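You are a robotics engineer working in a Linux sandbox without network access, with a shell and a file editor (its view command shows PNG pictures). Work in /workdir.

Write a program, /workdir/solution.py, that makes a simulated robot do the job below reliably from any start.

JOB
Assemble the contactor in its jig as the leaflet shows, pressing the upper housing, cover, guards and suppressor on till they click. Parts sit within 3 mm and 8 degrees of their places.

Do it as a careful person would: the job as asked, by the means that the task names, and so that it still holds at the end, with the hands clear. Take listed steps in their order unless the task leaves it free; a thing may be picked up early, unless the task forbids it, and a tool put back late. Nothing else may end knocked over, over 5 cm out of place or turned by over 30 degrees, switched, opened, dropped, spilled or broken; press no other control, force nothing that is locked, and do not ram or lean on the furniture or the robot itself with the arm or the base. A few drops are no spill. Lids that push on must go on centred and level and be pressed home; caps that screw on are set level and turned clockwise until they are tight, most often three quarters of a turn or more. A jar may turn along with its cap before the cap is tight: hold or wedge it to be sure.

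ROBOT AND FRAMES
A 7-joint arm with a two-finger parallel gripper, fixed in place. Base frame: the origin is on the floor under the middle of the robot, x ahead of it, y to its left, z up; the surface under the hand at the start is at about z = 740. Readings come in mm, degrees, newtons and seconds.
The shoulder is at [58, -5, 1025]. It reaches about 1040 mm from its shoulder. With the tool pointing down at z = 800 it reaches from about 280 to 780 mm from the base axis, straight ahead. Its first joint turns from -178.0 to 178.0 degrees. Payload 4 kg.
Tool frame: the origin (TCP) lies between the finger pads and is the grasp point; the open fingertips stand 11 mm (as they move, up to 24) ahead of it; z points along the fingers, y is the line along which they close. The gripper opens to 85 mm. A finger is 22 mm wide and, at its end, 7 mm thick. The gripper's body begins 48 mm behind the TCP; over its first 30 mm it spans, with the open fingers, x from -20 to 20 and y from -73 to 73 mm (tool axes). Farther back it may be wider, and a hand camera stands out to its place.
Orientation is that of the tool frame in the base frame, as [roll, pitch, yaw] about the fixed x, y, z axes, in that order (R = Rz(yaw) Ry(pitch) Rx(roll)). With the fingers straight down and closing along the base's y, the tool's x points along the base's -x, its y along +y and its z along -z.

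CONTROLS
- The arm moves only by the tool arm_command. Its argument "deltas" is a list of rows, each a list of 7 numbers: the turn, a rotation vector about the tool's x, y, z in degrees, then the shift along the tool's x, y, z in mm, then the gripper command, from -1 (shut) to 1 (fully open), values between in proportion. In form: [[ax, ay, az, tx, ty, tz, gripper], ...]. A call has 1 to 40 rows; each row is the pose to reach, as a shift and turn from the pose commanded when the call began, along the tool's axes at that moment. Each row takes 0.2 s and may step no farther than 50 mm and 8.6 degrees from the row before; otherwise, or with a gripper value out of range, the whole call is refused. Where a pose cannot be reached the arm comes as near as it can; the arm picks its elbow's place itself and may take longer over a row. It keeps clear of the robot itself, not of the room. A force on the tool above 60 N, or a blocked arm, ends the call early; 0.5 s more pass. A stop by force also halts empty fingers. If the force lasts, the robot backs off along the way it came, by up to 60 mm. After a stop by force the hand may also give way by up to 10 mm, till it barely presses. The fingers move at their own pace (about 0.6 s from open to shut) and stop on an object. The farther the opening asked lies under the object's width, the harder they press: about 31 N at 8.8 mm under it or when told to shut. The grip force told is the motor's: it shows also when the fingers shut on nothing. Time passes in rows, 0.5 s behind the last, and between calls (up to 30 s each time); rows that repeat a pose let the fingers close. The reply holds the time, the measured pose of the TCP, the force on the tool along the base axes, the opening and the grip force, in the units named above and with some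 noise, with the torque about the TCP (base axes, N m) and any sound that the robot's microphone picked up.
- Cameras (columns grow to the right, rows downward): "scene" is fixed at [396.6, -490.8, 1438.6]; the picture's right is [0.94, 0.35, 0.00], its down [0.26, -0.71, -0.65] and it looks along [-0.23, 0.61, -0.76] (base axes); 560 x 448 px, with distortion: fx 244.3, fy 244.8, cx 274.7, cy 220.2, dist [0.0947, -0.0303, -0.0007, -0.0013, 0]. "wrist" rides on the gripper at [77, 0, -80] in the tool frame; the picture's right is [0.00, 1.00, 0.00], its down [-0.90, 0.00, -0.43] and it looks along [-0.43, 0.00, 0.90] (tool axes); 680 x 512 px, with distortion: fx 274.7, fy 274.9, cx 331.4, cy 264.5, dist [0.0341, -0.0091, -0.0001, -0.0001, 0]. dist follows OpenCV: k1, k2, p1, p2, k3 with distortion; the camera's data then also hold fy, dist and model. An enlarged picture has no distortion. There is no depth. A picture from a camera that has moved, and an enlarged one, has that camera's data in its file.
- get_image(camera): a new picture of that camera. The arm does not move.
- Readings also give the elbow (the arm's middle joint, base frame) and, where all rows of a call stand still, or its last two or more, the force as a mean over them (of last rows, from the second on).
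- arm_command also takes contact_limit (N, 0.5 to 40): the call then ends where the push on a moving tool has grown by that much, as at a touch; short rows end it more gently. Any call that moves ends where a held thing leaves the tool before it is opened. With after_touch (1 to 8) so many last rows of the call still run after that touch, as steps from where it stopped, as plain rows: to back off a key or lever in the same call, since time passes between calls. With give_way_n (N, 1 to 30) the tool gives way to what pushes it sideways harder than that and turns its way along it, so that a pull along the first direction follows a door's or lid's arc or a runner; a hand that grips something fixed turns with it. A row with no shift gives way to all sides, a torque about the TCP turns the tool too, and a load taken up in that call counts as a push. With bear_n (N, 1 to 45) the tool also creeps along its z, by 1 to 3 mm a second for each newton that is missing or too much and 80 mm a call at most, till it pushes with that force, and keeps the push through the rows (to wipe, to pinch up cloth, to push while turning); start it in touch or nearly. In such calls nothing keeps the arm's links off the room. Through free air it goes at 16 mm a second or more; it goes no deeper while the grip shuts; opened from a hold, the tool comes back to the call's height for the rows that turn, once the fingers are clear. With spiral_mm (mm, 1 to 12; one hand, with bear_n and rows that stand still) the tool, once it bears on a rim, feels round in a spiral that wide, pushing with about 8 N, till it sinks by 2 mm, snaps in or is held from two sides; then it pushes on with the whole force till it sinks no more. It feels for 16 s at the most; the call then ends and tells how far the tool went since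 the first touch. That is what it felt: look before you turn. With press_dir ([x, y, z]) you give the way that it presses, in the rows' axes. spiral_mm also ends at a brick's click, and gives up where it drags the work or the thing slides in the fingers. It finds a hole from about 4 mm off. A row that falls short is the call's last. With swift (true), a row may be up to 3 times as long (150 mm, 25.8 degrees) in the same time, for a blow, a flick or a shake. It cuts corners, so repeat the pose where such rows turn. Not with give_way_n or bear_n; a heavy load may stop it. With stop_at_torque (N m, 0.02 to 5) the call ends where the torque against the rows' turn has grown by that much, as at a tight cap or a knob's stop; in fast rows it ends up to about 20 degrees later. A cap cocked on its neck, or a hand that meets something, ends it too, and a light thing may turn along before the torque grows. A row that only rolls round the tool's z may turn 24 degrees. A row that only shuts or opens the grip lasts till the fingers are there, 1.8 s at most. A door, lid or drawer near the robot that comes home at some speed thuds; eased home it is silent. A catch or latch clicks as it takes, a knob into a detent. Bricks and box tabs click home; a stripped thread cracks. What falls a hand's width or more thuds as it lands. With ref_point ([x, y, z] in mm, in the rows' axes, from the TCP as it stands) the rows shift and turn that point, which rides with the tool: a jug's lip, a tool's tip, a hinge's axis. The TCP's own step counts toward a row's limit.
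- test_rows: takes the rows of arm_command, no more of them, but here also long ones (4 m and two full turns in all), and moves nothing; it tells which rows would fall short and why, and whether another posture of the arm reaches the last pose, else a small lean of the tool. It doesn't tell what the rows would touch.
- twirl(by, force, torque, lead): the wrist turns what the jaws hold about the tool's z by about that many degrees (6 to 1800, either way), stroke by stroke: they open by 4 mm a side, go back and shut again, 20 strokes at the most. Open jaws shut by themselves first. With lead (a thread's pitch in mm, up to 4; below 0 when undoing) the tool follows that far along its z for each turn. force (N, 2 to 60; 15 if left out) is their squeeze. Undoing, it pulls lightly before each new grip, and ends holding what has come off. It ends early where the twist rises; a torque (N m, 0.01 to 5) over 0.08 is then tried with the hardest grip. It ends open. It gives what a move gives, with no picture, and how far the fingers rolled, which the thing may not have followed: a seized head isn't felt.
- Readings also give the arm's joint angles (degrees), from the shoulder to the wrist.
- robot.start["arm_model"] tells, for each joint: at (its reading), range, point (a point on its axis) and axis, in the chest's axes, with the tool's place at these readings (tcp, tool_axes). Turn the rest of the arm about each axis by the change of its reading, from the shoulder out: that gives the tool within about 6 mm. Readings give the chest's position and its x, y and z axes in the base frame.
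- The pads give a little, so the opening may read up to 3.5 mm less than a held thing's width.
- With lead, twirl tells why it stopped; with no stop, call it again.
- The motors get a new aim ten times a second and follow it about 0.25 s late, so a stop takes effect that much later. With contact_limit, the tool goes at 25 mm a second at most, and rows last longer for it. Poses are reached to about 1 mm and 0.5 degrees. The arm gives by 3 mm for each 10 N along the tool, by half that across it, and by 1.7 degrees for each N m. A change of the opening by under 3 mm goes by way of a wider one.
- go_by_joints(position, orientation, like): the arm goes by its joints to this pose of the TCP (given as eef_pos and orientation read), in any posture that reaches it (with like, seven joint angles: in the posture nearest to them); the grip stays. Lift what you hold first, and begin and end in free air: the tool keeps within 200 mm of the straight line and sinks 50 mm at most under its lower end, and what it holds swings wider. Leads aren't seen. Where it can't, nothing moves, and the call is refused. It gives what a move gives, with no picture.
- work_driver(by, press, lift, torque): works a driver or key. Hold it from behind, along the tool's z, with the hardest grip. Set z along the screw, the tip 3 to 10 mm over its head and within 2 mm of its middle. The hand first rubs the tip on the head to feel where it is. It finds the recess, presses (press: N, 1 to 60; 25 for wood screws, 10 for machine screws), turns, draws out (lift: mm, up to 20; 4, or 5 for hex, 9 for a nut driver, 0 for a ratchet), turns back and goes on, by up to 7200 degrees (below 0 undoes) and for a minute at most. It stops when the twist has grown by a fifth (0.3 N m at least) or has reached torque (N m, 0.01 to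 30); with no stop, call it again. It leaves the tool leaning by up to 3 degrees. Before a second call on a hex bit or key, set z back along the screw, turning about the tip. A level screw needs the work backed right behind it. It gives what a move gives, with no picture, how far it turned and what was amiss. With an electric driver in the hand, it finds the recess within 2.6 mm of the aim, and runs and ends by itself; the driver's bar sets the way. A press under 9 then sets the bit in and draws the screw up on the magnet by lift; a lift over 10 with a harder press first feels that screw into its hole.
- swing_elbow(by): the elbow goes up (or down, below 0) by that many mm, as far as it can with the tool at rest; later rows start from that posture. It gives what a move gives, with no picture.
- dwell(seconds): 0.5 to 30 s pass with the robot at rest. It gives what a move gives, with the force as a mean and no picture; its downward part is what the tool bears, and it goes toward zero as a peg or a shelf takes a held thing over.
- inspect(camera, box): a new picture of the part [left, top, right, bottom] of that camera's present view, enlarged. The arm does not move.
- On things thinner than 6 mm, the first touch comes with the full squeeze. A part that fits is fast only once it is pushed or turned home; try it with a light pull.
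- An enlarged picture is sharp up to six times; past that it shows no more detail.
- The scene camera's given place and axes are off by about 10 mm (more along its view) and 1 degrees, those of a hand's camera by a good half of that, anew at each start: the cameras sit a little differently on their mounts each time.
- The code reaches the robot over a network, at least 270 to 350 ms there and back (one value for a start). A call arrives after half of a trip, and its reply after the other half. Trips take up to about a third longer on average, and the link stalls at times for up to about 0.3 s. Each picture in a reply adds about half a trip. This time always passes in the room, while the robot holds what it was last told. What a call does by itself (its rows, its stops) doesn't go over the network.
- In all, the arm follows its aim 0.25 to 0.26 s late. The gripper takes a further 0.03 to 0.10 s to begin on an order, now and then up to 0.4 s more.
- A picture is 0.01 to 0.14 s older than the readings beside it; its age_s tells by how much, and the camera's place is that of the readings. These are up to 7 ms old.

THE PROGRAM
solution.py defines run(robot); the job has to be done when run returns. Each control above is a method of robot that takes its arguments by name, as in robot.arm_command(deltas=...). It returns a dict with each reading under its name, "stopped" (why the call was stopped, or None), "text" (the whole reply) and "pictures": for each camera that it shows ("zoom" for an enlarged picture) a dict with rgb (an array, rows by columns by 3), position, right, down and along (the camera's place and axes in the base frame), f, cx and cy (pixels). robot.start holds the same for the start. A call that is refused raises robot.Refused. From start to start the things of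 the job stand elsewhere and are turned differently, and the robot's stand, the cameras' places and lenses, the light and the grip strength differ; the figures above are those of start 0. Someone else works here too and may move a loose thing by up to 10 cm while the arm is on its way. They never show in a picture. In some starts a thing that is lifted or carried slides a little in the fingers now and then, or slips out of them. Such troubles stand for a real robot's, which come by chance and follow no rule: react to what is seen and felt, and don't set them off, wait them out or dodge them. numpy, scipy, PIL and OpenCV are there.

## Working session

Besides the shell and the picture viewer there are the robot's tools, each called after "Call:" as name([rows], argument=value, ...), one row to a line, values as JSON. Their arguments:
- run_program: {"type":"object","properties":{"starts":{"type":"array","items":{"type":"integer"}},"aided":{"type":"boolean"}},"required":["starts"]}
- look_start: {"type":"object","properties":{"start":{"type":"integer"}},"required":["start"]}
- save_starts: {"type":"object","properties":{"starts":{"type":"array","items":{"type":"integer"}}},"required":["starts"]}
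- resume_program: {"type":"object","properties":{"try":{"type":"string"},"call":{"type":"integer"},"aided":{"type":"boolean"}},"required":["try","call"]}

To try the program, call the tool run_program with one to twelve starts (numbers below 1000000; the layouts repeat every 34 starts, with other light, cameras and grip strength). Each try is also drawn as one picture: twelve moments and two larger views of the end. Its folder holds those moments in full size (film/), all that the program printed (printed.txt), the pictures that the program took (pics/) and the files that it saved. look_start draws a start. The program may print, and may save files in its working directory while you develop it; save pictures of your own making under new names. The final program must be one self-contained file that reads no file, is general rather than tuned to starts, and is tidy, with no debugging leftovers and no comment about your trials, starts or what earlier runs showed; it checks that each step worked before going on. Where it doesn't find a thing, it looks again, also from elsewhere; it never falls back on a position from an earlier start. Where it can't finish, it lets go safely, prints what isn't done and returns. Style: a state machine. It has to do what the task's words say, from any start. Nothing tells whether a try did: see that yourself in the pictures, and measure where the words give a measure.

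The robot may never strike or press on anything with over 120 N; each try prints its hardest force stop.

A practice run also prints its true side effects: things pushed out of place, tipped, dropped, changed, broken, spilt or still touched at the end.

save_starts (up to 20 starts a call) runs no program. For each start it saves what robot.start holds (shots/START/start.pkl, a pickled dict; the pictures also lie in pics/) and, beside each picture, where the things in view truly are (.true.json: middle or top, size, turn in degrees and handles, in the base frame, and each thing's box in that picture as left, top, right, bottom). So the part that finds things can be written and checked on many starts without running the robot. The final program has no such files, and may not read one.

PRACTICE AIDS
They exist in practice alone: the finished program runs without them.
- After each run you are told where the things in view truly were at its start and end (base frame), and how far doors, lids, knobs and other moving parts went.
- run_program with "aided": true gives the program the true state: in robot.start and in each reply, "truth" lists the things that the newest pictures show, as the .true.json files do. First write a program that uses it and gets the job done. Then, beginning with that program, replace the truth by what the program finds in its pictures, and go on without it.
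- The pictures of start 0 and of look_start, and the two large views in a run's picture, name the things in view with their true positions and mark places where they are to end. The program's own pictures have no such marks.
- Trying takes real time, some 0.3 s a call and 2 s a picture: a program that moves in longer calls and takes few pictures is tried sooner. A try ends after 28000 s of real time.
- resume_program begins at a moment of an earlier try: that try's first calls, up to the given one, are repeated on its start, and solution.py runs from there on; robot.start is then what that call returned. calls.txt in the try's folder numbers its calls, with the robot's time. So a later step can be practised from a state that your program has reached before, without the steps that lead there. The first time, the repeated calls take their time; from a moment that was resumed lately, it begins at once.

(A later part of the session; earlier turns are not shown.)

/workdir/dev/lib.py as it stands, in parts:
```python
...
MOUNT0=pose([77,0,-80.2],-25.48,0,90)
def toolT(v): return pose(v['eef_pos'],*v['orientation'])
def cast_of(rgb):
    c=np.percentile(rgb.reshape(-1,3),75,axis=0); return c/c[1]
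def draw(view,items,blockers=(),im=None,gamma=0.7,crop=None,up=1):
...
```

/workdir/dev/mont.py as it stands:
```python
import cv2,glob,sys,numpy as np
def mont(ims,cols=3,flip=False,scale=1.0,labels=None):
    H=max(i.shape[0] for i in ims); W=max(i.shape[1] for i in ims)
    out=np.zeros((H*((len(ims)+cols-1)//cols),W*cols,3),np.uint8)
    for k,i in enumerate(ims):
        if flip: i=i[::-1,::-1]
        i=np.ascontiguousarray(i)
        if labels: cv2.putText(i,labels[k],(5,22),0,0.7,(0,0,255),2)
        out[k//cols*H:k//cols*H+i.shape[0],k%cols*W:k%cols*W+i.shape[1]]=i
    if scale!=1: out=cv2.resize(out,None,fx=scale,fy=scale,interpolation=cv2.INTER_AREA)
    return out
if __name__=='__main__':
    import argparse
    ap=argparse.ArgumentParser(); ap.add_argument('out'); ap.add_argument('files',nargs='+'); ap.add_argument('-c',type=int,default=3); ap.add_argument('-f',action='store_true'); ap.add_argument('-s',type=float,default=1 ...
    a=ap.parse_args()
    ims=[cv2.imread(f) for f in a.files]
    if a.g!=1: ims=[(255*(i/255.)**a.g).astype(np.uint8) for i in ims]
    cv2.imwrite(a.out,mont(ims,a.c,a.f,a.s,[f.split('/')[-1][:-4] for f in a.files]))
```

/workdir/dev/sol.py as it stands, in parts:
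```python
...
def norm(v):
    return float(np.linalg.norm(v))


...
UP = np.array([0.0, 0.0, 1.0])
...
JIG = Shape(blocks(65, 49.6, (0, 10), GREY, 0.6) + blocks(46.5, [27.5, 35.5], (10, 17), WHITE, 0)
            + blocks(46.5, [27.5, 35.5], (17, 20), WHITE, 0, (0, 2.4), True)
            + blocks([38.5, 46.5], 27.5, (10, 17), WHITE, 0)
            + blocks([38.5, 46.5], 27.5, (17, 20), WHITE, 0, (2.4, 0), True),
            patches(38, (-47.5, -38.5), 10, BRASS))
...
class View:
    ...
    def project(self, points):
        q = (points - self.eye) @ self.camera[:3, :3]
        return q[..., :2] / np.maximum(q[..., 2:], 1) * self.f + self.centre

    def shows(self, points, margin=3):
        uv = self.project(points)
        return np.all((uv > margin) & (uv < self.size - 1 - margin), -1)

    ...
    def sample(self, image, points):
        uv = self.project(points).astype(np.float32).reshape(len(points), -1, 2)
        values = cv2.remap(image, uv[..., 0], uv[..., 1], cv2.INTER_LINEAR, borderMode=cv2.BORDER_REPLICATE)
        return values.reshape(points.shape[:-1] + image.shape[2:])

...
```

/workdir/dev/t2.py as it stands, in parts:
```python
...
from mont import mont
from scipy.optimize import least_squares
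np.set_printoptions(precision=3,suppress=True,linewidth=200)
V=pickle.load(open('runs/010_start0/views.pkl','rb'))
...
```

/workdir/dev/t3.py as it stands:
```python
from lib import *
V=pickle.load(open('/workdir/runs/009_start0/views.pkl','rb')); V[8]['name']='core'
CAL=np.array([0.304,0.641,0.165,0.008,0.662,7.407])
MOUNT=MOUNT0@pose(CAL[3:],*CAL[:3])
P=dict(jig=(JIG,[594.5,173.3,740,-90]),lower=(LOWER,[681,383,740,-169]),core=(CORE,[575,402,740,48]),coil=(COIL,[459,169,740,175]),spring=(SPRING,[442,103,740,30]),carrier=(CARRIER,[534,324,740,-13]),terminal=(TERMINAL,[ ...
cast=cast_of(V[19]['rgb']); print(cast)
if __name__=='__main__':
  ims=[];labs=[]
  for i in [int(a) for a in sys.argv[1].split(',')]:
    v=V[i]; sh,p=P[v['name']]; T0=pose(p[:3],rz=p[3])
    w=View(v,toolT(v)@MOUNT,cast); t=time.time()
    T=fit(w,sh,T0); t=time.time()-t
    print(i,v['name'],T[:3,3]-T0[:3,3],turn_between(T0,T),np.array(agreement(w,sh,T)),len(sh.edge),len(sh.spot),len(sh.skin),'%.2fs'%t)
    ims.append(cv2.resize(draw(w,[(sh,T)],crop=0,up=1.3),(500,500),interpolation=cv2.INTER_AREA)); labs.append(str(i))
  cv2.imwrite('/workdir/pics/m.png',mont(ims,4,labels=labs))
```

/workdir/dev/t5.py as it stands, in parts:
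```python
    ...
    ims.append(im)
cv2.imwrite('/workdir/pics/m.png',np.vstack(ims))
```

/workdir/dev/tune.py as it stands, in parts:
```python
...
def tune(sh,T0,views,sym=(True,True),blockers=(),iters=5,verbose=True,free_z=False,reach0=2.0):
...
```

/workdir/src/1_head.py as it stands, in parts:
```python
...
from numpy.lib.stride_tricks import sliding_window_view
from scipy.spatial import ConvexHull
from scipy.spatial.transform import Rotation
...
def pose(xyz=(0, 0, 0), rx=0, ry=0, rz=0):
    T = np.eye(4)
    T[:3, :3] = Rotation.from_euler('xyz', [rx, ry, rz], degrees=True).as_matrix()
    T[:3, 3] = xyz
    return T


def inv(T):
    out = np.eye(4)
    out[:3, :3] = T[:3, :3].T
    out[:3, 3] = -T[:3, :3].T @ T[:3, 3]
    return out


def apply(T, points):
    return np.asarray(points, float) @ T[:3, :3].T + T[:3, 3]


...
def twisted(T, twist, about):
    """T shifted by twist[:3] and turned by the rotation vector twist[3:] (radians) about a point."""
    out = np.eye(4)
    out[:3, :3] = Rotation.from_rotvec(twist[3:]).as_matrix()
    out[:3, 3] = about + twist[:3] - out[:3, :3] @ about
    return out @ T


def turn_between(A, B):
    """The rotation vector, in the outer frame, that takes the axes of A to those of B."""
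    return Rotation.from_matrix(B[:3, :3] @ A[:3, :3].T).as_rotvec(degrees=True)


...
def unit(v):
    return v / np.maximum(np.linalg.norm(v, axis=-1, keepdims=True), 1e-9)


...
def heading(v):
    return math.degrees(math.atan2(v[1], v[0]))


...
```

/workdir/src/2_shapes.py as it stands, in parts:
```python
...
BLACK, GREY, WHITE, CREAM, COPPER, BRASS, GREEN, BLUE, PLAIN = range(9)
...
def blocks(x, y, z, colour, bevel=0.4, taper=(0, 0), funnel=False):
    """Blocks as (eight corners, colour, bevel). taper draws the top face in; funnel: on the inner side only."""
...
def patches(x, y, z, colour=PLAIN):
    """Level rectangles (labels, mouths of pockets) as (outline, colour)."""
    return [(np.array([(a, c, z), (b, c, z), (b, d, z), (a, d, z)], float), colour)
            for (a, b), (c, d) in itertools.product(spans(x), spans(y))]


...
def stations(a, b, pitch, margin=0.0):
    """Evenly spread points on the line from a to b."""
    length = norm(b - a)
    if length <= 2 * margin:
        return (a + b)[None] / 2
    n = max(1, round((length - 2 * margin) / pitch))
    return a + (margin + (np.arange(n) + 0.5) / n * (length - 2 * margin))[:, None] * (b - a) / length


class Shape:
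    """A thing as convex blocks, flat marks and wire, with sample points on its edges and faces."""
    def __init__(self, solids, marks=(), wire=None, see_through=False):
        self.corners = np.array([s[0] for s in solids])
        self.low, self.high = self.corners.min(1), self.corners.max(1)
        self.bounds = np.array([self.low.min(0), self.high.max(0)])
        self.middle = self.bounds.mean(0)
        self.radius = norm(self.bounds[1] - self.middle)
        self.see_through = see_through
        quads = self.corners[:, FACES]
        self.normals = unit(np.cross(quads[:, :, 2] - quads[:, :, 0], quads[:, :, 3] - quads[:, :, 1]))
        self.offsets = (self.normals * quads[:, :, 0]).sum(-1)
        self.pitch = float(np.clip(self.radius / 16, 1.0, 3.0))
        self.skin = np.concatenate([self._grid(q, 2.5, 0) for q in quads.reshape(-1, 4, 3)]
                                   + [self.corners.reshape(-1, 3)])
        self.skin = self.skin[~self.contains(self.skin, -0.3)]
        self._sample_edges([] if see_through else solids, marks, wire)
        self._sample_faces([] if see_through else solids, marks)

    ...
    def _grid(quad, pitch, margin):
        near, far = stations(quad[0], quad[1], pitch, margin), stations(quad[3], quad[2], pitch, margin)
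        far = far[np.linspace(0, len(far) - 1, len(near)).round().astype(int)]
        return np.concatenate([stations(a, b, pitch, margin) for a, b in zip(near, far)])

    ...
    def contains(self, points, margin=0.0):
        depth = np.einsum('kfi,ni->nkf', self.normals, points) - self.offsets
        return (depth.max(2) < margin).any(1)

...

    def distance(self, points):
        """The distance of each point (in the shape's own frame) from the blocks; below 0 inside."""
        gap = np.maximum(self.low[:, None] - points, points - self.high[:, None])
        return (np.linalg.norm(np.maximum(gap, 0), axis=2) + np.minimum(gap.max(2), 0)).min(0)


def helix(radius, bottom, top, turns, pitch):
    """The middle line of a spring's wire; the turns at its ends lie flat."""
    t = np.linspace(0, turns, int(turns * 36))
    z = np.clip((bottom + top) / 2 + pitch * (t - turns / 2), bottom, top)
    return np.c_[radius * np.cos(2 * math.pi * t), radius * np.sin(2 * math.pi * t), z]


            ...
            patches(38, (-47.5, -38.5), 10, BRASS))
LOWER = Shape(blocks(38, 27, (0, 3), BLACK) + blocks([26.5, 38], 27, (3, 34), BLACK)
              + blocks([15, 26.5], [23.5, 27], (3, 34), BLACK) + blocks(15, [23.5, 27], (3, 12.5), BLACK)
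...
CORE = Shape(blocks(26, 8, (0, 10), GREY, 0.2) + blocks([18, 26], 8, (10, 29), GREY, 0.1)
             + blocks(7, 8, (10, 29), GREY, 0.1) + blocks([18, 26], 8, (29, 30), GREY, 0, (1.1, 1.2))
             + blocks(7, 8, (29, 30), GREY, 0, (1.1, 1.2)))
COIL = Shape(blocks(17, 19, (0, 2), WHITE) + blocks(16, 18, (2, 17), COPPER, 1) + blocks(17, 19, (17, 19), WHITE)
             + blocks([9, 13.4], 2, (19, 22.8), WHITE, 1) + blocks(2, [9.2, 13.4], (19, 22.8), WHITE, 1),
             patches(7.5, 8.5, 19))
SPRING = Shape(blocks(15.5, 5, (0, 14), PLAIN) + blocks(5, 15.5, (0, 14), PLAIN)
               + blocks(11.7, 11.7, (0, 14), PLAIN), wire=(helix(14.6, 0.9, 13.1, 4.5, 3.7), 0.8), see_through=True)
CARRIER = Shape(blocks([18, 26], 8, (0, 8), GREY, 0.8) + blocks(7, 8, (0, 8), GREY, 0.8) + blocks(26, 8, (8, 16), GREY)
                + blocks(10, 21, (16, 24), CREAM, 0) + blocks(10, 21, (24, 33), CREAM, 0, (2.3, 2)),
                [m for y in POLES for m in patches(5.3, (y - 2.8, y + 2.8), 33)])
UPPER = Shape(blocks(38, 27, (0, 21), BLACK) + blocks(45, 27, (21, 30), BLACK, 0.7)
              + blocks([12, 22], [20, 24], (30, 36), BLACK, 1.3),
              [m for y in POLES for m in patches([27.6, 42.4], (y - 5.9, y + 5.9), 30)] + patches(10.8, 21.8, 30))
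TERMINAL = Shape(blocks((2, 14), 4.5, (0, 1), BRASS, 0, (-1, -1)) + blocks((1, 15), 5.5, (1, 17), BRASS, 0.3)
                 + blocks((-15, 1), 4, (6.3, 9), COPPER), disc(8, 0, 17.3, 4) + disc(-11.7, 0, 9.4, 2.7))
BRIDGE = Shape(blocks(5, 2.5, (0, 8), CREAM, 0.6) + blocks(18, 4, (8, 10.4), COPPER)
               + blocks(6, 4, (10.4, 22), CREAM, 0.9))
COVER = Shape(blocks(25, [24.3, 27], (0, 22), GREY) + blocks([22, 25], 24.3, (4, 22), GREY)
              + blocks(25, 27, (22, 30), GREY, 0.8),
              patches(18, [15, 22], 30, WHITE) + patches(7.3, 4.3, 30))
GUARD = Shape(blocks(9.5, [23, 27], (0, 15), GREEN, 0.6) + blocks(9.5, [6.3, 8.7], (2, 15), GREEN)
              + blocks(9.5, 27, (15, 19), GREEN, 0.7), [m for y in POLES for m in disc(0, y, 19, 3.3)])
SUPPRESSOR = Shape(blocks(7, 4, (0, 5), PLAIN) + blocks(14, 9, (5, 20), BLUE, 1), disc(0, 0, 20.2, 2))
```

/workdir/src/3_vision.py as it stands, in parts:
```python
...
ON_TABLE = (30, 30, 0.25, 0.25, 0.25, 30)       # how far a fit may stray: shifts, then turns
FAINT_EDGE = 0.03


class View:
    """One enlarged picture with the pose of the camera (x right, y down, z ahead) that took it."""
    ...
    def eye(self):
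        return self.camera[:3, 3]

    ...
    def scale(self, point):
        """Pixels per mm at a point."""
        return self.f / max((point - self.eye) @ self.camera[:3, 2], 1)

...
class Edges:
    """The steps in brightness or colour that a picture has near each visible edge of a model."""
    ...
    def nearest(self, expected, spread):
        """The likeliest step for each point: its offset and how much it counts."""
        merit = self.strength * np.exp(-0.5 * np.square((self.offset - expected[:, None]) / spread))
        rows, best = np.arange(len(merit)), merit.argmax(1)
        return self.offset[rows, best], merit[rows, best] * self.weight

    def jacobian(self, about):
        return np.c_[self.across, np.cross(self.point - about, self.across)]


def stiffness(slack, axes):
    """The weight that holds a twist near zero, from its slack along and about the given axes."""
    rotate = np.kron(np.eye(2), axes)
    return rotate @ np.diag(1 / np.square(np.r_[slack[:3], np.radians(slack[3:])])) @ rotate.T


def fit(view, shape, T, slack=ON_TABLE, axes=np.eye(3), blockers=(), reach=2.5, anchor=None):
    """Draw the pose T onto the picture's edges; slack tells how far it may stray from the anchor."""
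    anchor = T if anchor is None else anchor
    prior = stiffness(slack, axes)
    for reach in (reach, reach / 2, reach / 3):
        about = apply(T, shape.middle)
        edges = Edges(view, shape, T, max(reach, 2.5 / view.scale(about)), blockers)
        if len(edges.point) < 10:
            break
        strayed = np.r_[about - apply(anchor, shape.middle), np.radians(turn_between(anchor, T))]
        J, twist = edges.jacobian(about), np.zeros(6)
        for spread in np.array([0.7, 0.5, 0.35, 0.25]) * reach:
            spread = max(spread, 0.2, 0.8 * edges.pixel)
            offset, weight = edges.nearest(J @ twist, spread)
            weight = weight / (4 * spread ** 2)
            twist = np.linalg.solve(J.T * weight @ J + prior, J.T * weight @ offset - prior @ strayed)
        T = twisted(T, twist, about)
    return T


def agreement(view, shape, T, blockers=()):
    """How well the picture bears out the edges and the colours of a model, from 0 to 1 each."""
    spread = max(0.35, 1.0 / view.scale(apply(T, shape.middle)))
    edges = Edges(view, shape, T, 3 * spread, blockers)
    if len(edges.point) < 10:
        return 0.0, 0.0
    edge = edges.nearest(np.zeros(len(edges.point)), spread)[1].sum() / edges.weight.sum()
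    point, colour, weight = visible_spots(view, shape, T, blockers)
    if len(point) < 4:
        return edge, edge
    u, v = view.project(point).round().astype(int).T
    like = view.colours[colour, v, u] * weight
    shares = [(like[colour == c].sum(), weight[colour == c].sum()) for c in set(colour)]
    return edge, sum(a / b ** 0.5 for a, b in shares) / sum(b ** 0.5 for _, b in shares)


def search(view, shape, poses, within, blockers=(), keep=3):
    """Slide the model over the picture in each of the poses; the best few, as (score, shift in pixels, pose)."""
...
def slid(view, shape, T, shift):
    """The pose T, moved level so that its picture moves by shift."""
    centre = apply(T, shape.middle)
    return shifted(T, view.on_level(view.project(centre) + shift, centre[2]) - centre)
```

```bash
cd /workdir && python3 - <<'E'
s=open('src/3_vision.py').read()
old=s[s.index('def fit('):s.index('def agreement(')]
new='''def fit(views, shape, T, slack=ON_TABLE, axes=np.eye(3), blockers=(), reach=2.5, anchor=None):
    """Draw the pose T onto the edges in the pictures; slack tells how far it may stray from the anchor."""
    anchor = T if anchor is None else anchor
    prior = stiffness(slack, axes)
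    for reach in (reach, reach / 2, reach / 3):
        about = apply(T, shape.middle)
        found = [Edges(view, shape, T, max(reach, 2.5 / view.scale(about)), blockers) for view in views]
        if sum(len(edges.point) for edges in found) < 10:
            break
        strayed = np.r_[about - apply(anchor, shape.middle), np.radians(turn_between(anchor, T))]
        twist = np.zeros(6)
        for share in (0.7, 0.5, 0.35, 0.25):
            left, right = prior.copy(), -prior @ strayed
            for edges in found:
                J, spread = edges.jacobian(about), max(share * reach, 0.2, 0.8 * edges.pixel)
                offset, weight = edges.nearest(J @ twist, spread)
                left += J.T * weight @ J / (4 * spread ** 2)
                right += J.T * weight @ offset / (4 * spread ** 2)
            twist = np.linalg.solve(left, right)
        T = twisted(T, twist, about)
    return T


'''
s=s.replace(old,new)
s=s.replace("FAINT_EDGE = 0.03","FREE = (30, 30, 30, 30, 30, 30)\nFAINT_EDGE = 0.03")
s+='''

def calibrate(shots, mount, jig):
    """The camera's mount on the tool and the jig's pose, from pictures of the jig: (tool pose, view) each."""
    corners = np.array(list(itertools.product((-50, 50), (-40, 40), (10, 20))), float)
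    sightings = []
    for tool, view in shots:
        view.camera = tool @ mount
        found = search(view, JIG, [jig], 22)
        if found:
            T = fit([view], JIG, fit([view], JIG, slid(view, JIG, jig, found[0][1]), FREE, reach=4), FREE, reach=1.5)
            if agreement(view, JIG, T)[0] > 0.33:
                sightings.append((tool, apply(inv(view.camera) @ T, corners)))
    if len(sightings) < 4:
        return None

    def poses(x):
        return mount @ pose(x[:3], *x[3:6]), pose((*jig[:2, 3] + x[6:8], TABLE + x[8]), rz=heading(jig[:, 0]) + x[9])

    def misfit(x):
        on_tool, T = poses(x)
        expected = np.array([apply(inv(tool @ on_tool) @ T, corners) for tool, _ in sightings])
        seen = np.array([points for _, points in sightings])
        return np.r_[(np.cross(unit(seen), expected) / 0.3).ravel() / 2, x / [8, 8, 8, 2, 2, 2, 30, 30, TABLE_SLACK, 10]]

    best = least_squares(misfit, np.zeros(10), loss='soft_l1')
    return (*poses(best.x), 0.6 * math.sqrt(3 * np.mean(np.square(best.fun[:-10]))))
'''
s=s.replace("FAINT_EDGE = 0.03","FAINT_EDGE = 0.03\nTABLE, TABLE_SLACK = 740.0, 5.0")
open('src/3_vision.py','w').write(s)
s=open('src/1_head.py').read()
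s=s.replace("from scipy.spatial import ConvexHull","from scipy.optimize import least_squares\nfrom scipy.spatial import ConvexHull")
open('src/1_head.py','w').write(s)
E
cd dev && sed -i 's/fit(w,/fit([w],/' t3.py tune.py && cat > t6.py <<'E'
from lib import *
def load(s): return pickle.load(open(f'/workdir/runs/011_start{s}/views.pkl','rb'))
J0={0:(594.5,173.3),1:(637,-179),5:(591,-28),6:(604,73),9:(593,121),10:(647,76)}
if __name__=='__main__':
  out={}
  for s in J0:
    V=load(s); cast=cast_of(V[0]['rgb']); t=time.time()
    shots=[(toolT(v),View(v,None,cast)) for v in V if v['name']=='jig']
    m,j,e=calibrate(shots,MOUNT0,pose((*J0[s],740),rz=-90))
    d=inv(MOUNT0)@m; print(s,d[:3,3],turn_between(np.eye(4),d),j[:3,3],'%.2f'%heading(j[:,0]),'rms %.2f'%e,'%.1fs'%(time.time()-t))
    m,j,e=calibrate(shots,m,j)
    d=inv(MOUNT0)@m; print(s,d[:3,3],turn_between(np.eye(4),d),j[:3,3],'%.2f'%heading(j[:,0]),'rms %.2f'%e,np.array([agreement(w,JIG,fit([w],JIG,j,FREE))[0] for _,w in shots]))
    out[s]=(m,j)
  pickle.dump(out,open('cal.pkl','wb'))
E
python3 t6.py
```

```text
0 [-1.18  1.1   6.3 ] [0.28 0.99 0.1 ] [594.91 173.3  741.35] -89.88 rms 0.78 2.2s
0 [-0.19  1.12  7.36] [0.4  0.72 0.13] [594.89 173.24 740.3 ] -89.97 rms 0.22 [0.65 0.7  0.7  0.67 0.64 0.65 0.62]
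1 [-2.53 -8.52 -1.63] [-0.27 -0.04  0.1 ] [ 644.91 -177.06  740.95] -90.04 rms 0.29 1.9s
1 [-2.38 -8.62 -1.62] [-0.3  -0.07  0.1 ] [ 644.91 -177.06  740.92] -90.06 rms 0.29 [0.58 0.61 0.6  0.59 0.58 0.6  0.57]
5 [  0.18  -0.52 -11.84] [ 0.17 -0.61 -0.4 ] [595.74 -26.71 740.42] -89.67 rms 2.10 1.8s
5 [ -1.69   2.15 -12.4 ] [ 0.64 -0.22 -0.21] [594.95 -26.78 740.16] -89.92 rms 0.23 [0.61 0.65 0.66 0.62 0.6  0.66 0.62]
6 [-3.35  7.02  1.64] [-0.12  0.28  0.03] [594.95  73.17 740.41] -90.07 rms 0.26 1.9s
6 [-3.43  6.77  1.57] [-0.19  0.29  0.03] [594.95  73.17 740.41] -90.08 rms 0.25 [0.6  0.65 0.65 0.62 0.59 0.63 0.57]
9 [-3.22  1.04  6.28] [ 0.37 -0.15 -0.53] [595.05 123.28 740.21] -89.85 rms 0.60 1.8s
9 [-2.92  1.21  6.34] [ 0.41 -0.23 -0.56] [595.05 123.27 740.25] -89.86 rms 0.23 [0.61 0.67 0.62 0.63 0.63 0.6  0.6 ]
10 [4.58 4.62 2.35] [ 0.38 -0.24  0.35] [644.99  73.32 740.57] -90.33 rms 0.26 2.7s
10 [4.61 4.94 2.4 ] [ 0.46 -0.25  0.36] [644.99  73.32 740.59] -90.32 rms 0.26 [0.59 0.64 0.63 0.61 0.59 0.63 0.57]
```

```bash
cd /workdir/dev && cat > t7.py <<'E'
from t6 import *
cal=pickle.load(open('cal.pkl','rb'))
def rectv(w,T,xr,yr,z,k,grid=10):
    X,Y=np.meshgrid(np.arange(xr[0]*k,xr[1]*k)/k,np.arange(yr[1]*k,yr[0]*k,-1)/k)
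    Pn=apply(T,np.stack([X,Y,np.full_like(X,z)],-1)); im=w.sample(w.rgb,Pn)[...,::-1].copy(); im[~w.shows(Pn,0)]=0
    o=im.copy()
    for u in range(int(np.ceil(xr[0]/grid))*grid,xr[1],grid):
        cv2.line(o,(int((u-xr[0])*k),0),(int((u-xr[0])*k),9999),(0,0,255))
    for u in range(int(np.ceil(yr[0]/grid))*grid,yr[1],grid):
        cv2.line(o,(0,int((yr[1]-u)*k)),(9999,int((yr[1]-u)*k)),(0,0,255))
    im=cv2.addWeighted(im,.8,o,.2,0)
    for u in range(int(np.ceil(xr[0]/grid/2))*grid*2,xr[1],grid*2): cv2.putText(im,str(u),(int((u-xr[0])*k)-10,im.shape[0]-3),0,.35,(255,0,0))
    for u in range(int(np.ceil(yr[0]/grid/2))*grid*2,yr[1],grid*2): cv2.putText(im,str(u),(0,int((yr[1]-u)*k)+3),0,.35,(255,0,0))
    return im
if __name__=='__main__':
  ims=[]
  for s in (0,1,9,10):
    V=load(s); m,j=cal[s]; ws=[View(v,toolT(v)@m,cast_of(V[0]['rgb'])) for v in V if v['name']=='survey']
    k=.8; X,Y=np.meshgrid(np.arange(-620*k,600*k)/k,np.arange(420*k,-420*k,-1)/k); Pn=apply(j,np.stack([X,Y,0*X],-1))
    d=np.array([np.where(w.shows(Pn)&(w.project(Pn)[...,1]<470),np.linalg.norm(Pn-w.eye,axis=-1),1e9) for w in ws]).argmin(0)
    R=np.array([rectv(w,j,(-620,600),(-420,420),0,k,50) for w in ws]); ims.append(np.take_along_axis(R,d[None,...,None],0)[0])
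  cv2.imwrite('/workdir/pics/m.png',mont(ims,2))
E
python3 t7.py
```

```text
(no output)
```

View /workdir/pics/m.png

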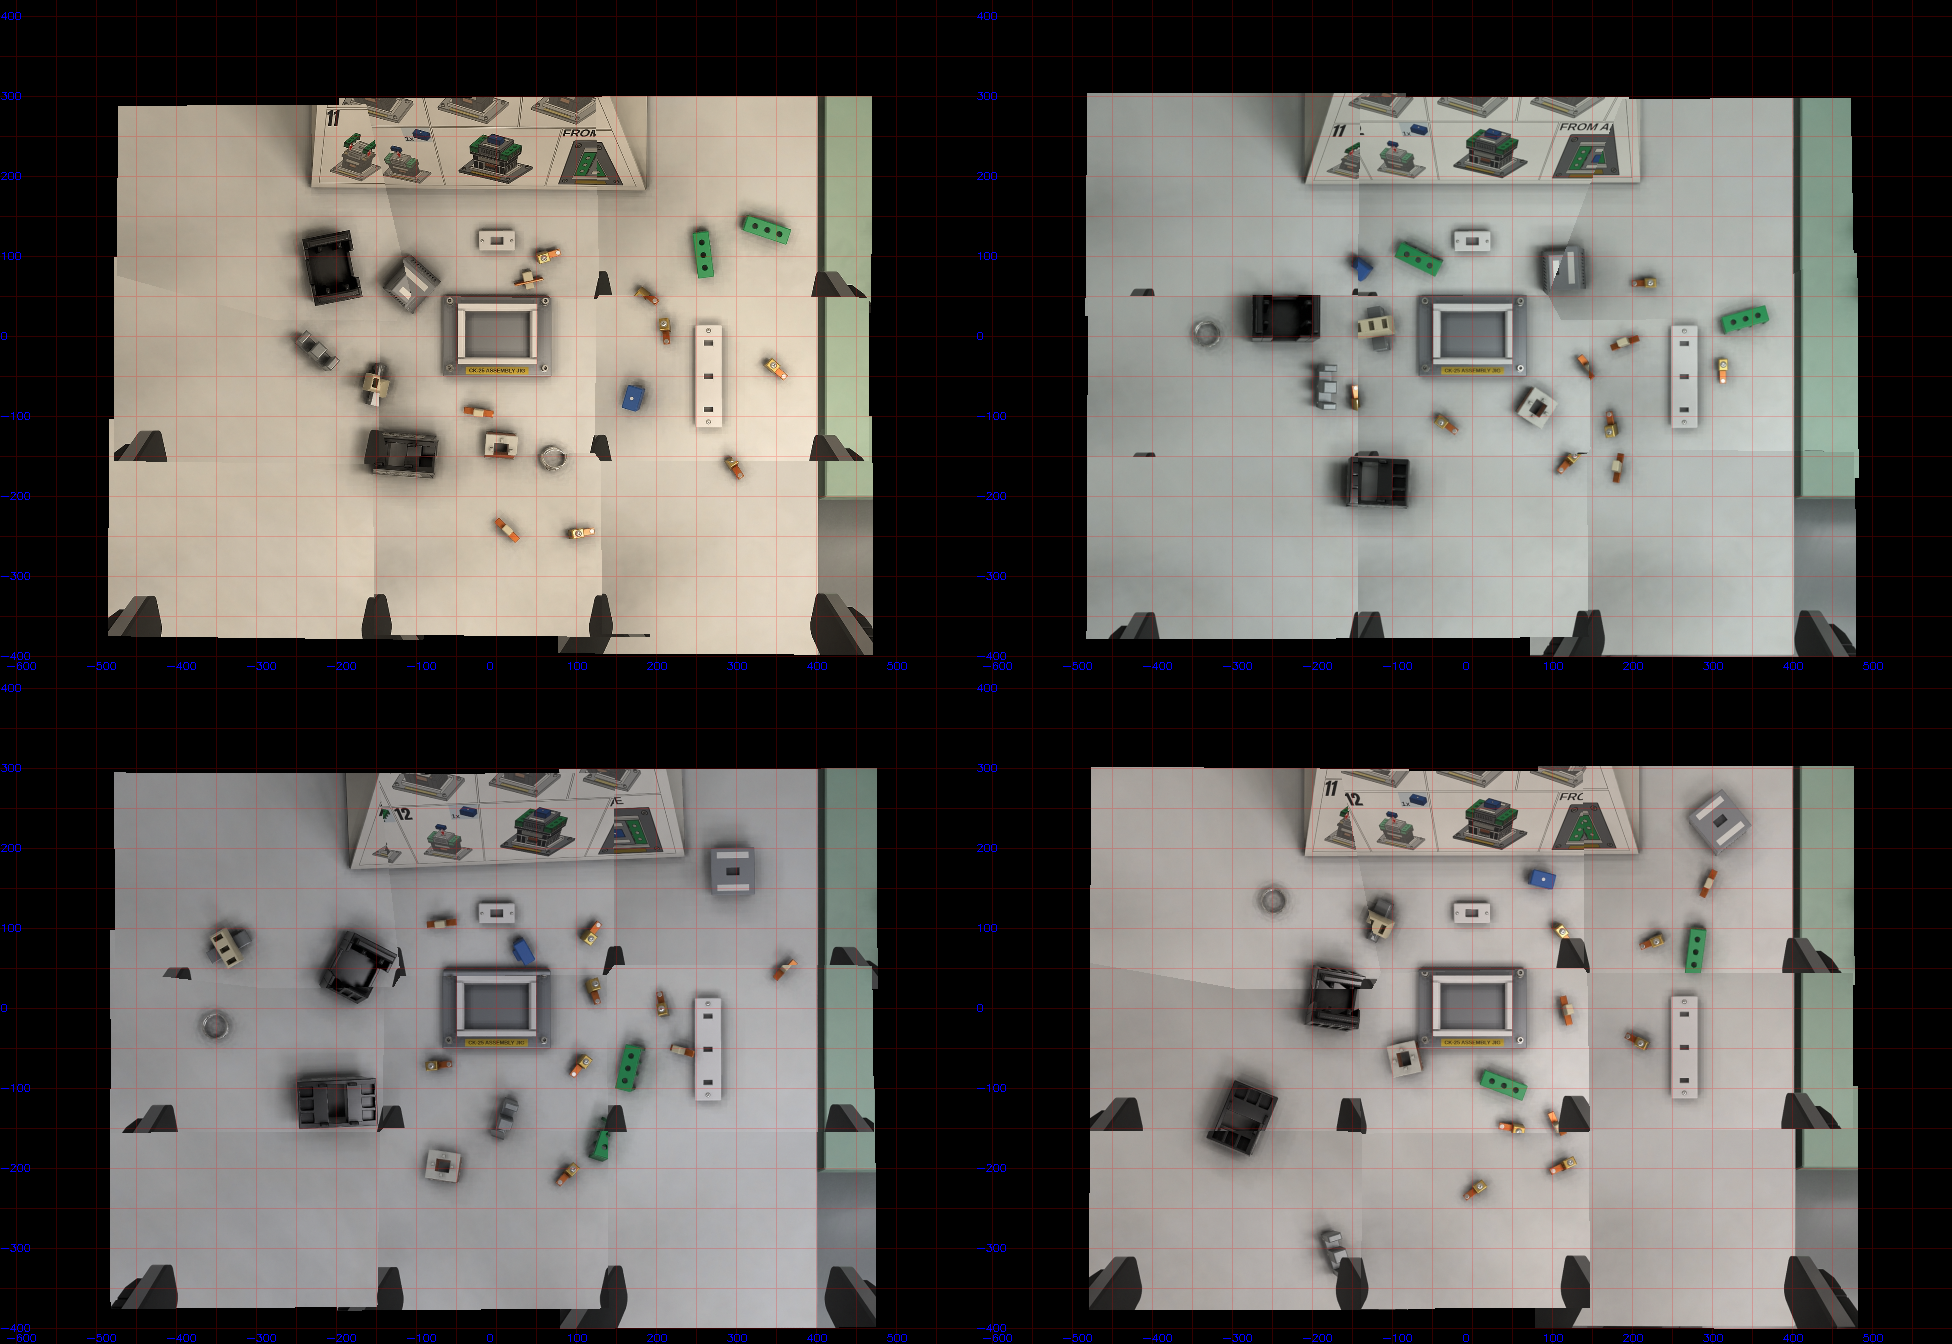

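```bash
cd /workdir && python3 - <<'E'
s=open('src/2_shapes.py').read()
s=s.replace("self.skin = np.concatenate([self._grid(q, 2.5, 0) for q in quads.reshape(-1, 4, 3)]\n                                   + [self.corners.reshape(-1, 3)])",
"self.skin = np.concatenate([self._grid(q, float(np.clip(self.radius / 20, 1.5, 7)), 0)\n                                    for q in quads.reshape(-1, 4, 3)])")
s=s.replace('''    if length <= 2 * margin:
        return (a + b)[None] / 2
''','''    if margin == 0:
        return np.linspace(a, b, math.ceil(length / pitch) + 1)
    if length <= 2 * margin:
        return (a + b)[None] / 2
''')
s=s.replace('"""Evenly spread points on the line from a to b."""','"""Evenly spread points on the line from a to b; with no margin, its ends are among them."""')
s=s.replace("np.clip(self.radius / 16, 1.0, 3.0)","np.clip(self.radius / 16, 1.0, 6.0)")
old=s[s.index("    def distance(self"):s.index("def helix(")]
s=s.replace(old,"\n")
s=s.replace("        self.low, self.high = self.corners.min(1), self.corners.max(1)\n        self.bounds = np.array([self.low.min(0), self.high.max(0)])","        self.bounds = np.array([self.corners.min((0, 1)), self.corners.max((0, 1))])")
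s=s.replace("LOWER = Shape(","""LONG_RACK = Shape(blocks(15, 61, (0, 8), WHITE), [m for y in (-40, 0, 40) for m in patches(5.4, (y - 2.9, y + 2.9), 8)])
SHORT_RACK = Shape(blocks(22, 13, (0, 6), WHITE), patches(7.4, 4.4, 6))
LEAFLET = Shape(blocks(208, (0, 325), (-3, 0), PLAIN, 0))
LOWER = Shape(""")
open('src/2_shapes.py','w').write(s)
E
cd dev && cat > t8.py <<'E'
from t6 import *
from tune import tune
cal=pickle.load(open('cal.pkl','rb'))
for s in (0,5,9):
    V=load(s); m,j=cal[s]; ws=[View(v,toolT(v)@m,cast_of(V[0]['rgb'])) for v in V if v['name'] in ('survey','first','jig')]
    for sh,p in ((LONG_RACK,(265,-50,0)),(SHORT_RACK,(0,120,0))):
        T=j@pose(p); w2=[w for w in ws if w.shows(T[:3,3])]; print(len(w2)); T=tune(sh,T,w2); print('   ',(inv(j)@T)[:3,3])
ims=[]
for s in J0:
    V=load(s); m,j=cal[s]; ws=[View(v,toolT(v)@m,cast_of(V[0]['rgb'])) for v in V if v['name'] in ('survey','first')]
    w=ws[0]; t=time.time()
    f=search(w,LEAFLET,[j@pose((0,185,0),rz=a)@pose((0,0,2),rx=55) for a in np.arange(-6,6.1,1)],45,keep=1)[0]
    T=slid(w,LEAFLET,f[2],f[1]); T0=T
    T=fit(ws,LEAFLET,T,(30,30,1,5,5,5),reach=6); L=inv(j)@T
    print(s,f[0],(inv(j)@T0)[:3,3],L[:3,3],Rotation.from_matrix(L[:3,:3]).as_euler('xyz',degrees=True),time.time()-t)
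    ims.append(draw(w,[(LEAFLET,T),(LEAFLET,T0,(0,255,0))])[:250])
cv2.imwrite('/workdir/pics/m.png',mont(ims,3))
E
python3 t8.py
```

```text
[1.06 1.   0.9 ]
2
  pose [ 0.25 -0.32  0.  ]
  xm 5.4>5.5(0.2)  x 15.0>15.9(0.1)  ym 2.9>3.0(0.2)  ym 37.1>37.2(0.2)  ym 42.9>43.4(0.2)  y 61.0>62.1(0.2)
    [265.32 -49.75   0.  ]
3
  pose [ 0.61 -0.18  0.  ]
  xm 7.4>7.8(0.1)  x 22.0>21.9(0.1)  ym 4.4>4.8(0.1)  y 13.0>12.2(0.1)  z 0.0>0.1(0.3)  z 6.0>7.5(0.3)  zm 6.0>8.6(0.3)
    [  0.18 120.61   0.  ]
3
  pose [-0.2  -0.31  0.  ]
  xm 5.4>5.6(0.2)  x 15.0>15.9(0.1)  ym 2.9>3.1(0.2)  ym 37.1>37.2(0.2)  ym 42.9>43.4(0.2)  y 61.0>62.1(0.1)  z 0.0>2.8(0.5)  z 8.0>10.0(0.3)
    [265.31 -50.2    0.  ]
2
  pose [ 0.44 -0.11  0.  ]
  xm 7.4>7.8(0.2)  x 22.0>22.0(0.1)  ym 4.4>4.8(0.1)  y 13.0>12.3(0.1)
    [  0.11 120.44   0.  ]
2
  pose [-0.78  0.04  0.  ]
  xm 5.4>5.3(0.2)  x 15.0>15.9(0.1)  ym 2.9>2.8(0.2)  ym 37.1>37.4(0.2)  ym 42.9>42.9(0.3)  y 61.0>62.2(0.2)  z 8.0>9.3(0.5)
    [264.96 -50.78   0.  ]
2
  pose [-0.08  0.04  0.  ]
  xm 7.4>7.6(0.2)  x 22.0>22.0(0.1)  ym 4.4>4.4(0.1)  y 13.0>12.2(0.1)  z 6.0>7.7(0.5)  zm 6.0>8.3(0.6)
    [ -0.04 119.92   0.  ]
0 0.7819342613220215 [-14.33 184.85   2.  ] [-19.53 183.67   5.61] [52.9  -0.23 -0.45] 0.5893311500549316
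1 0.931338369846344 [ -1.89 189.27   2.  ] [ -2.07 190.31   4.46] [53.59  0.06  0.08] 0.43243861198425293
5 0.7160507440567017 [  1.54 189.43   2.  ] [  2.38 189.55   6.15] [52.68 -0.23 -0.29] 0.40581822395324707
6 0.7475810647010803 [ -6.31 187.83   2.  ] [ -5.13 189.58   4.4 ] [53.79  1.22  0.43] 0.39759063720703125
9 0.718949019908905 [ 20.8 183.5   2. ] [ 18.23 180.77   5.92] [52.86 -0.83  2.04] 0.4201364517211914
10 0.8334445357322693 [ -3.08 189.35   2.  ] [ -2.6  190.67   5.13] [53.26  1.15  0.65] 0.4406754970550537
```

View /workdir/pics/m.png

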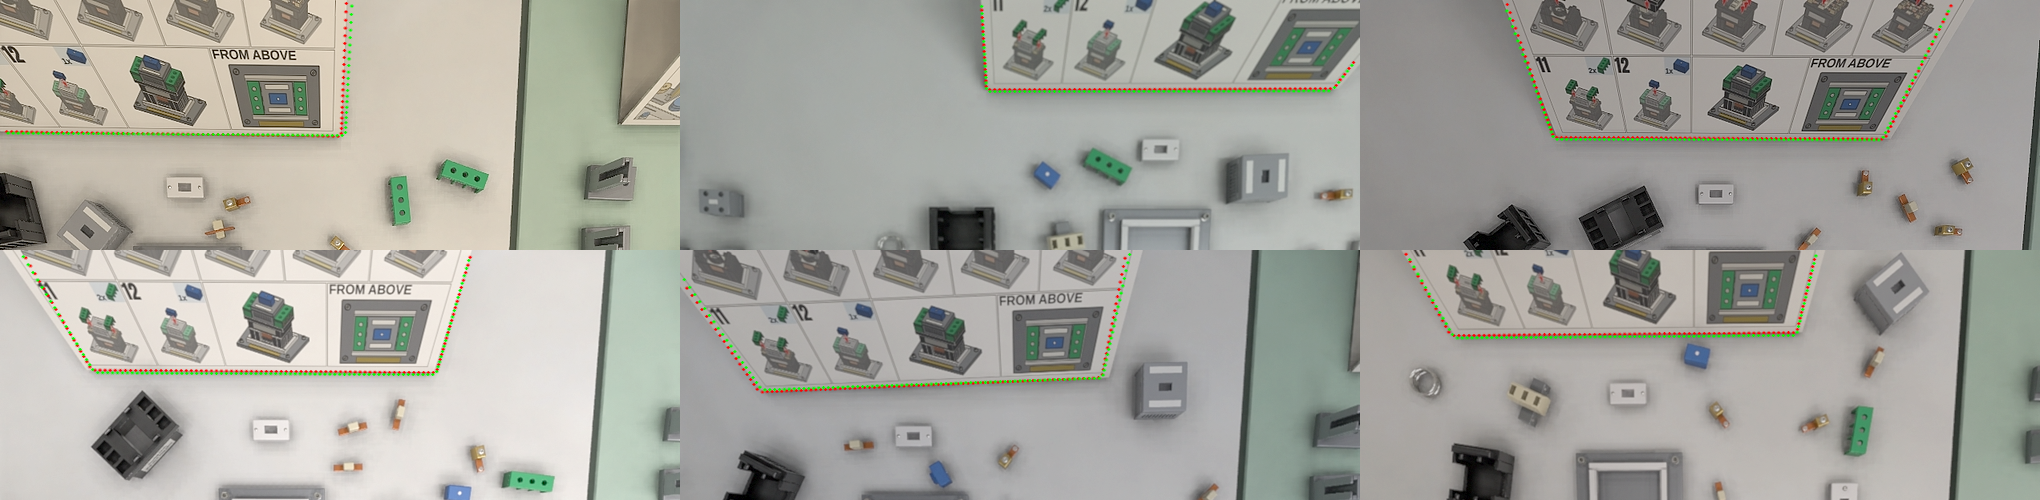

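```bash
cd /workdir && python3 - <<'E'
s=open('src/2_shapes.py').read()
s=s[:s.index('LONG_RACK =')]+'''LONG_RACK = Shape(blocks(16, 62, (0, 10), WHITE), [m for y in (-40, 0, 40) for m in patches(5.5, (y - 3, y + 3), 10)])
SHORT_RACK = Shape(blocks(22, 12.2, (0, 8), WHITE), patches(7.7, 4.7, 8))
LEAFLET = Shape(blocks(210, (0, 196), (0, 270), PLAIN, 0, (0, 192), True))
'''+s[s.index('LOWER = Shape'):]
s+='''

class Kind:
    """A kind of part: its model, its telling colour, and in how many turns about z it is the same."""

    def __init__(self, name, shape, colour, folds=2):
        self.name, self.shape, self.colour = name, shape, colour
        self.twins = [pose(rz=360 / folds * k) for k in range(folds)]
        if shape.see_through:
            self.twins += [T @ pose((0, 0, shape.bounds[1, 2]), rx=180) for T in self.twins]
        self.axes = [np.arange(low + 0.5, high) for low, high in np.round(shape.bounds.T * 2) / 2]
        self.filled = np.array([shape.contains(np.array(list(itertools.product([x], *self.axes[1:]))))
                                for x in self.axes[0]]).reshape([len(a) for a in self.axes])
        self.centre = np.array([a[i].mean() for a, i in zip(self.axes, np.nonzero(self.filled))])
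        self.rests = self._rests()
        top = (shape.spot_colour == colour) & (shape.spot_normal[:, 2] > 0.9)
        self.colour_area = max(60, top.sum() * (1.6 * shape.pitch) ** 2)

    def _rests(self):
        """The poses in which the part can lie on a level surface; the first one is upright."""
        corners, rests = self.shape.corners.reshape(-1, 3), []
        for down in sorted(ConvexHull(corners).equations[:, :3], key=lambda n: n[2]):
            T = np.eye(4)
            T[:3, :3] = Rotation.align_vectors([-UP], [down])[0].as_matrix()
            T[:3, 3] = -np.r_[apply(T, self.centre)[:2], apply(T, corners)[:, 2].min()]
            foot = apply(T, corners)[apply(T, corners)[:, 2] < 0.05, :2]
            footing = -ConvexHull(foot).equations[:, 2].max() / apply(T, self.centre)[2]
            if footing > 0.09 and not (rests and self.rest_of(T, rests)[1] < 12):
                rests.append(T)
        return rests

    def rest_of(self, T, rests=None):
        """The number of the rest that a pose is nearest to, and by how many degrees it is tilted from it."""
        likeness = [max(T[2, :3] @ (rest @ twin)[2, :3] for twin in self.twins) for rest in rests or self.rests]
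        return int(np.argmax(likeness)), math.degrees(math.acos(min(1.0, max(likeness))))

    def turns(self, step, rest=0):
        """The turns about the vertical that it takes to try every look of the part."""
        alike = rest == 0 and len(self.twins) > 1
        return [pose(rz=a) for a in np.arange(0, 180 if alike else 360, 60 if self.shape.see_through else step)]


KINDS = {kind.name: kind for kind in (
    Kind('lower housing', LOWER, BLACK), Kind('core', CORE, GREY), Kind('coil', COIL, COPPER),
    Kind('spring', SPRING, PLAIN, 12), Kind('carrier', CARRIER, CREAM), Kind('upper housing', UPPER, BLACK),
    Kind('terminal', TERMINAL, COPPER, 1), Kind('bridge', BRIDGE, COPPER), Kind('cover', COVER, GREY),
    Kind('guard', GUARD, GREEN), Kind('suppressor', SUPPRESSOR, BLUE))}
'''
open('src/2_shapes.py','w').write(s)
E
cd dev && time python3 -c "
from lib import *
for k in KINDS.values():
    print(k.name,len(k.shape.skin),len(k.shape.edge),k.centre,int(k.colour_area),[tuple(np.round(r[2,:3],2).tolist()) for r in k.rests])
print(len(JIG.skin),len(LEAFLET.skin))
" 2>&1 | tail -20
```

```text
lower housing 7126 478 [ 0.    0.   17.79] 3944 [(0.0, 0.0, 1.0), (-0.0, -1.0, 0.0), (-1.0, 0.0, 0.0), (-0.0, 0.0, -1.0)]
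core 4720 330 [ 0.   0.  12.9] 656 [(0.0, 0.0, 1.0), (-0.0, -1.0, 0.0), (1.0, 0.0, 0.0), (-0.0, 0.0, -1.0)]
coil 5794 422 [0.   0.   9.63] 60 [(0.0, 0.0, 1.0), (1.0, 0.0, 0.0), (0.0, 1.0, 0.0), (-0.0, 0.0, -1.0)]
spring 2522 322 [0. 0. 7.] 60 [(0.0, 0.0, 1.0), (1.0, 0.0, 0.0)]
carrier 4068 306 [ 0.    0.   17.38] 222 [(0.0, 0.0, 1.0), (0.0, 0.78, 0.63), (0.63, -0.78, 0.0), (0.63, 0.78, 0.0), (0.68, 0.0, -0.73), (-0.0, 0.0, -1.0)]
upper housing 4472 382 [ 0.    0.   15.68] 2831 [(0.0, 0.0, 1.0), (0.0, 1.0, 0.0), (-0.0, 0.0, -1.0)]
terminal 1218 250 [6.28 0.   8.45] 65 [(0.0, 0.0, 1.0), (0.0, 1.0, 0.0), (-0.0, -1.0, 0.0), (-1.0, 0.0, 0.0), (-0.0, 0.0, -1.0)]
bridge 1218 200 [ 0.    0.   12.16] 138 [(0.0, 0.0, 1.0), (0.52, 0.0, 0.85), (-0.0, -1.0, 0.0), (0.7, 0.0, -0.72), (-0.0, 0.0, -1.0)]
cover 5710 364 [ 0.    0.   21.02] 1642 [(0.0, 0.0, 1.0), (1.0, 0.0, 0.0), (0.0, 1.0, 0.0), (-0.0, 0.0, -1.0)]
guard 3308 338 [ 0.    0.   12.64] 836 [(0.0, 0.0, 1.0), (1.0, 0.0, 0.0), (-0.0, -1.0, 0.0), (-0.0, 0.0, -1.0)]
suppressor 1580 242 [ 0.    0.   11.81] 452 [(0.0, 0.0, 1.0), (0.0, 0.71, 0.71), (0.0, 1.0, 0.0), (-1.0, 0.0, 0.0), (-0.0, 0.0, -1.0)]
4024 9347
real	0m2.331s
user	0m2.459s
sys	0m0.076s
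```

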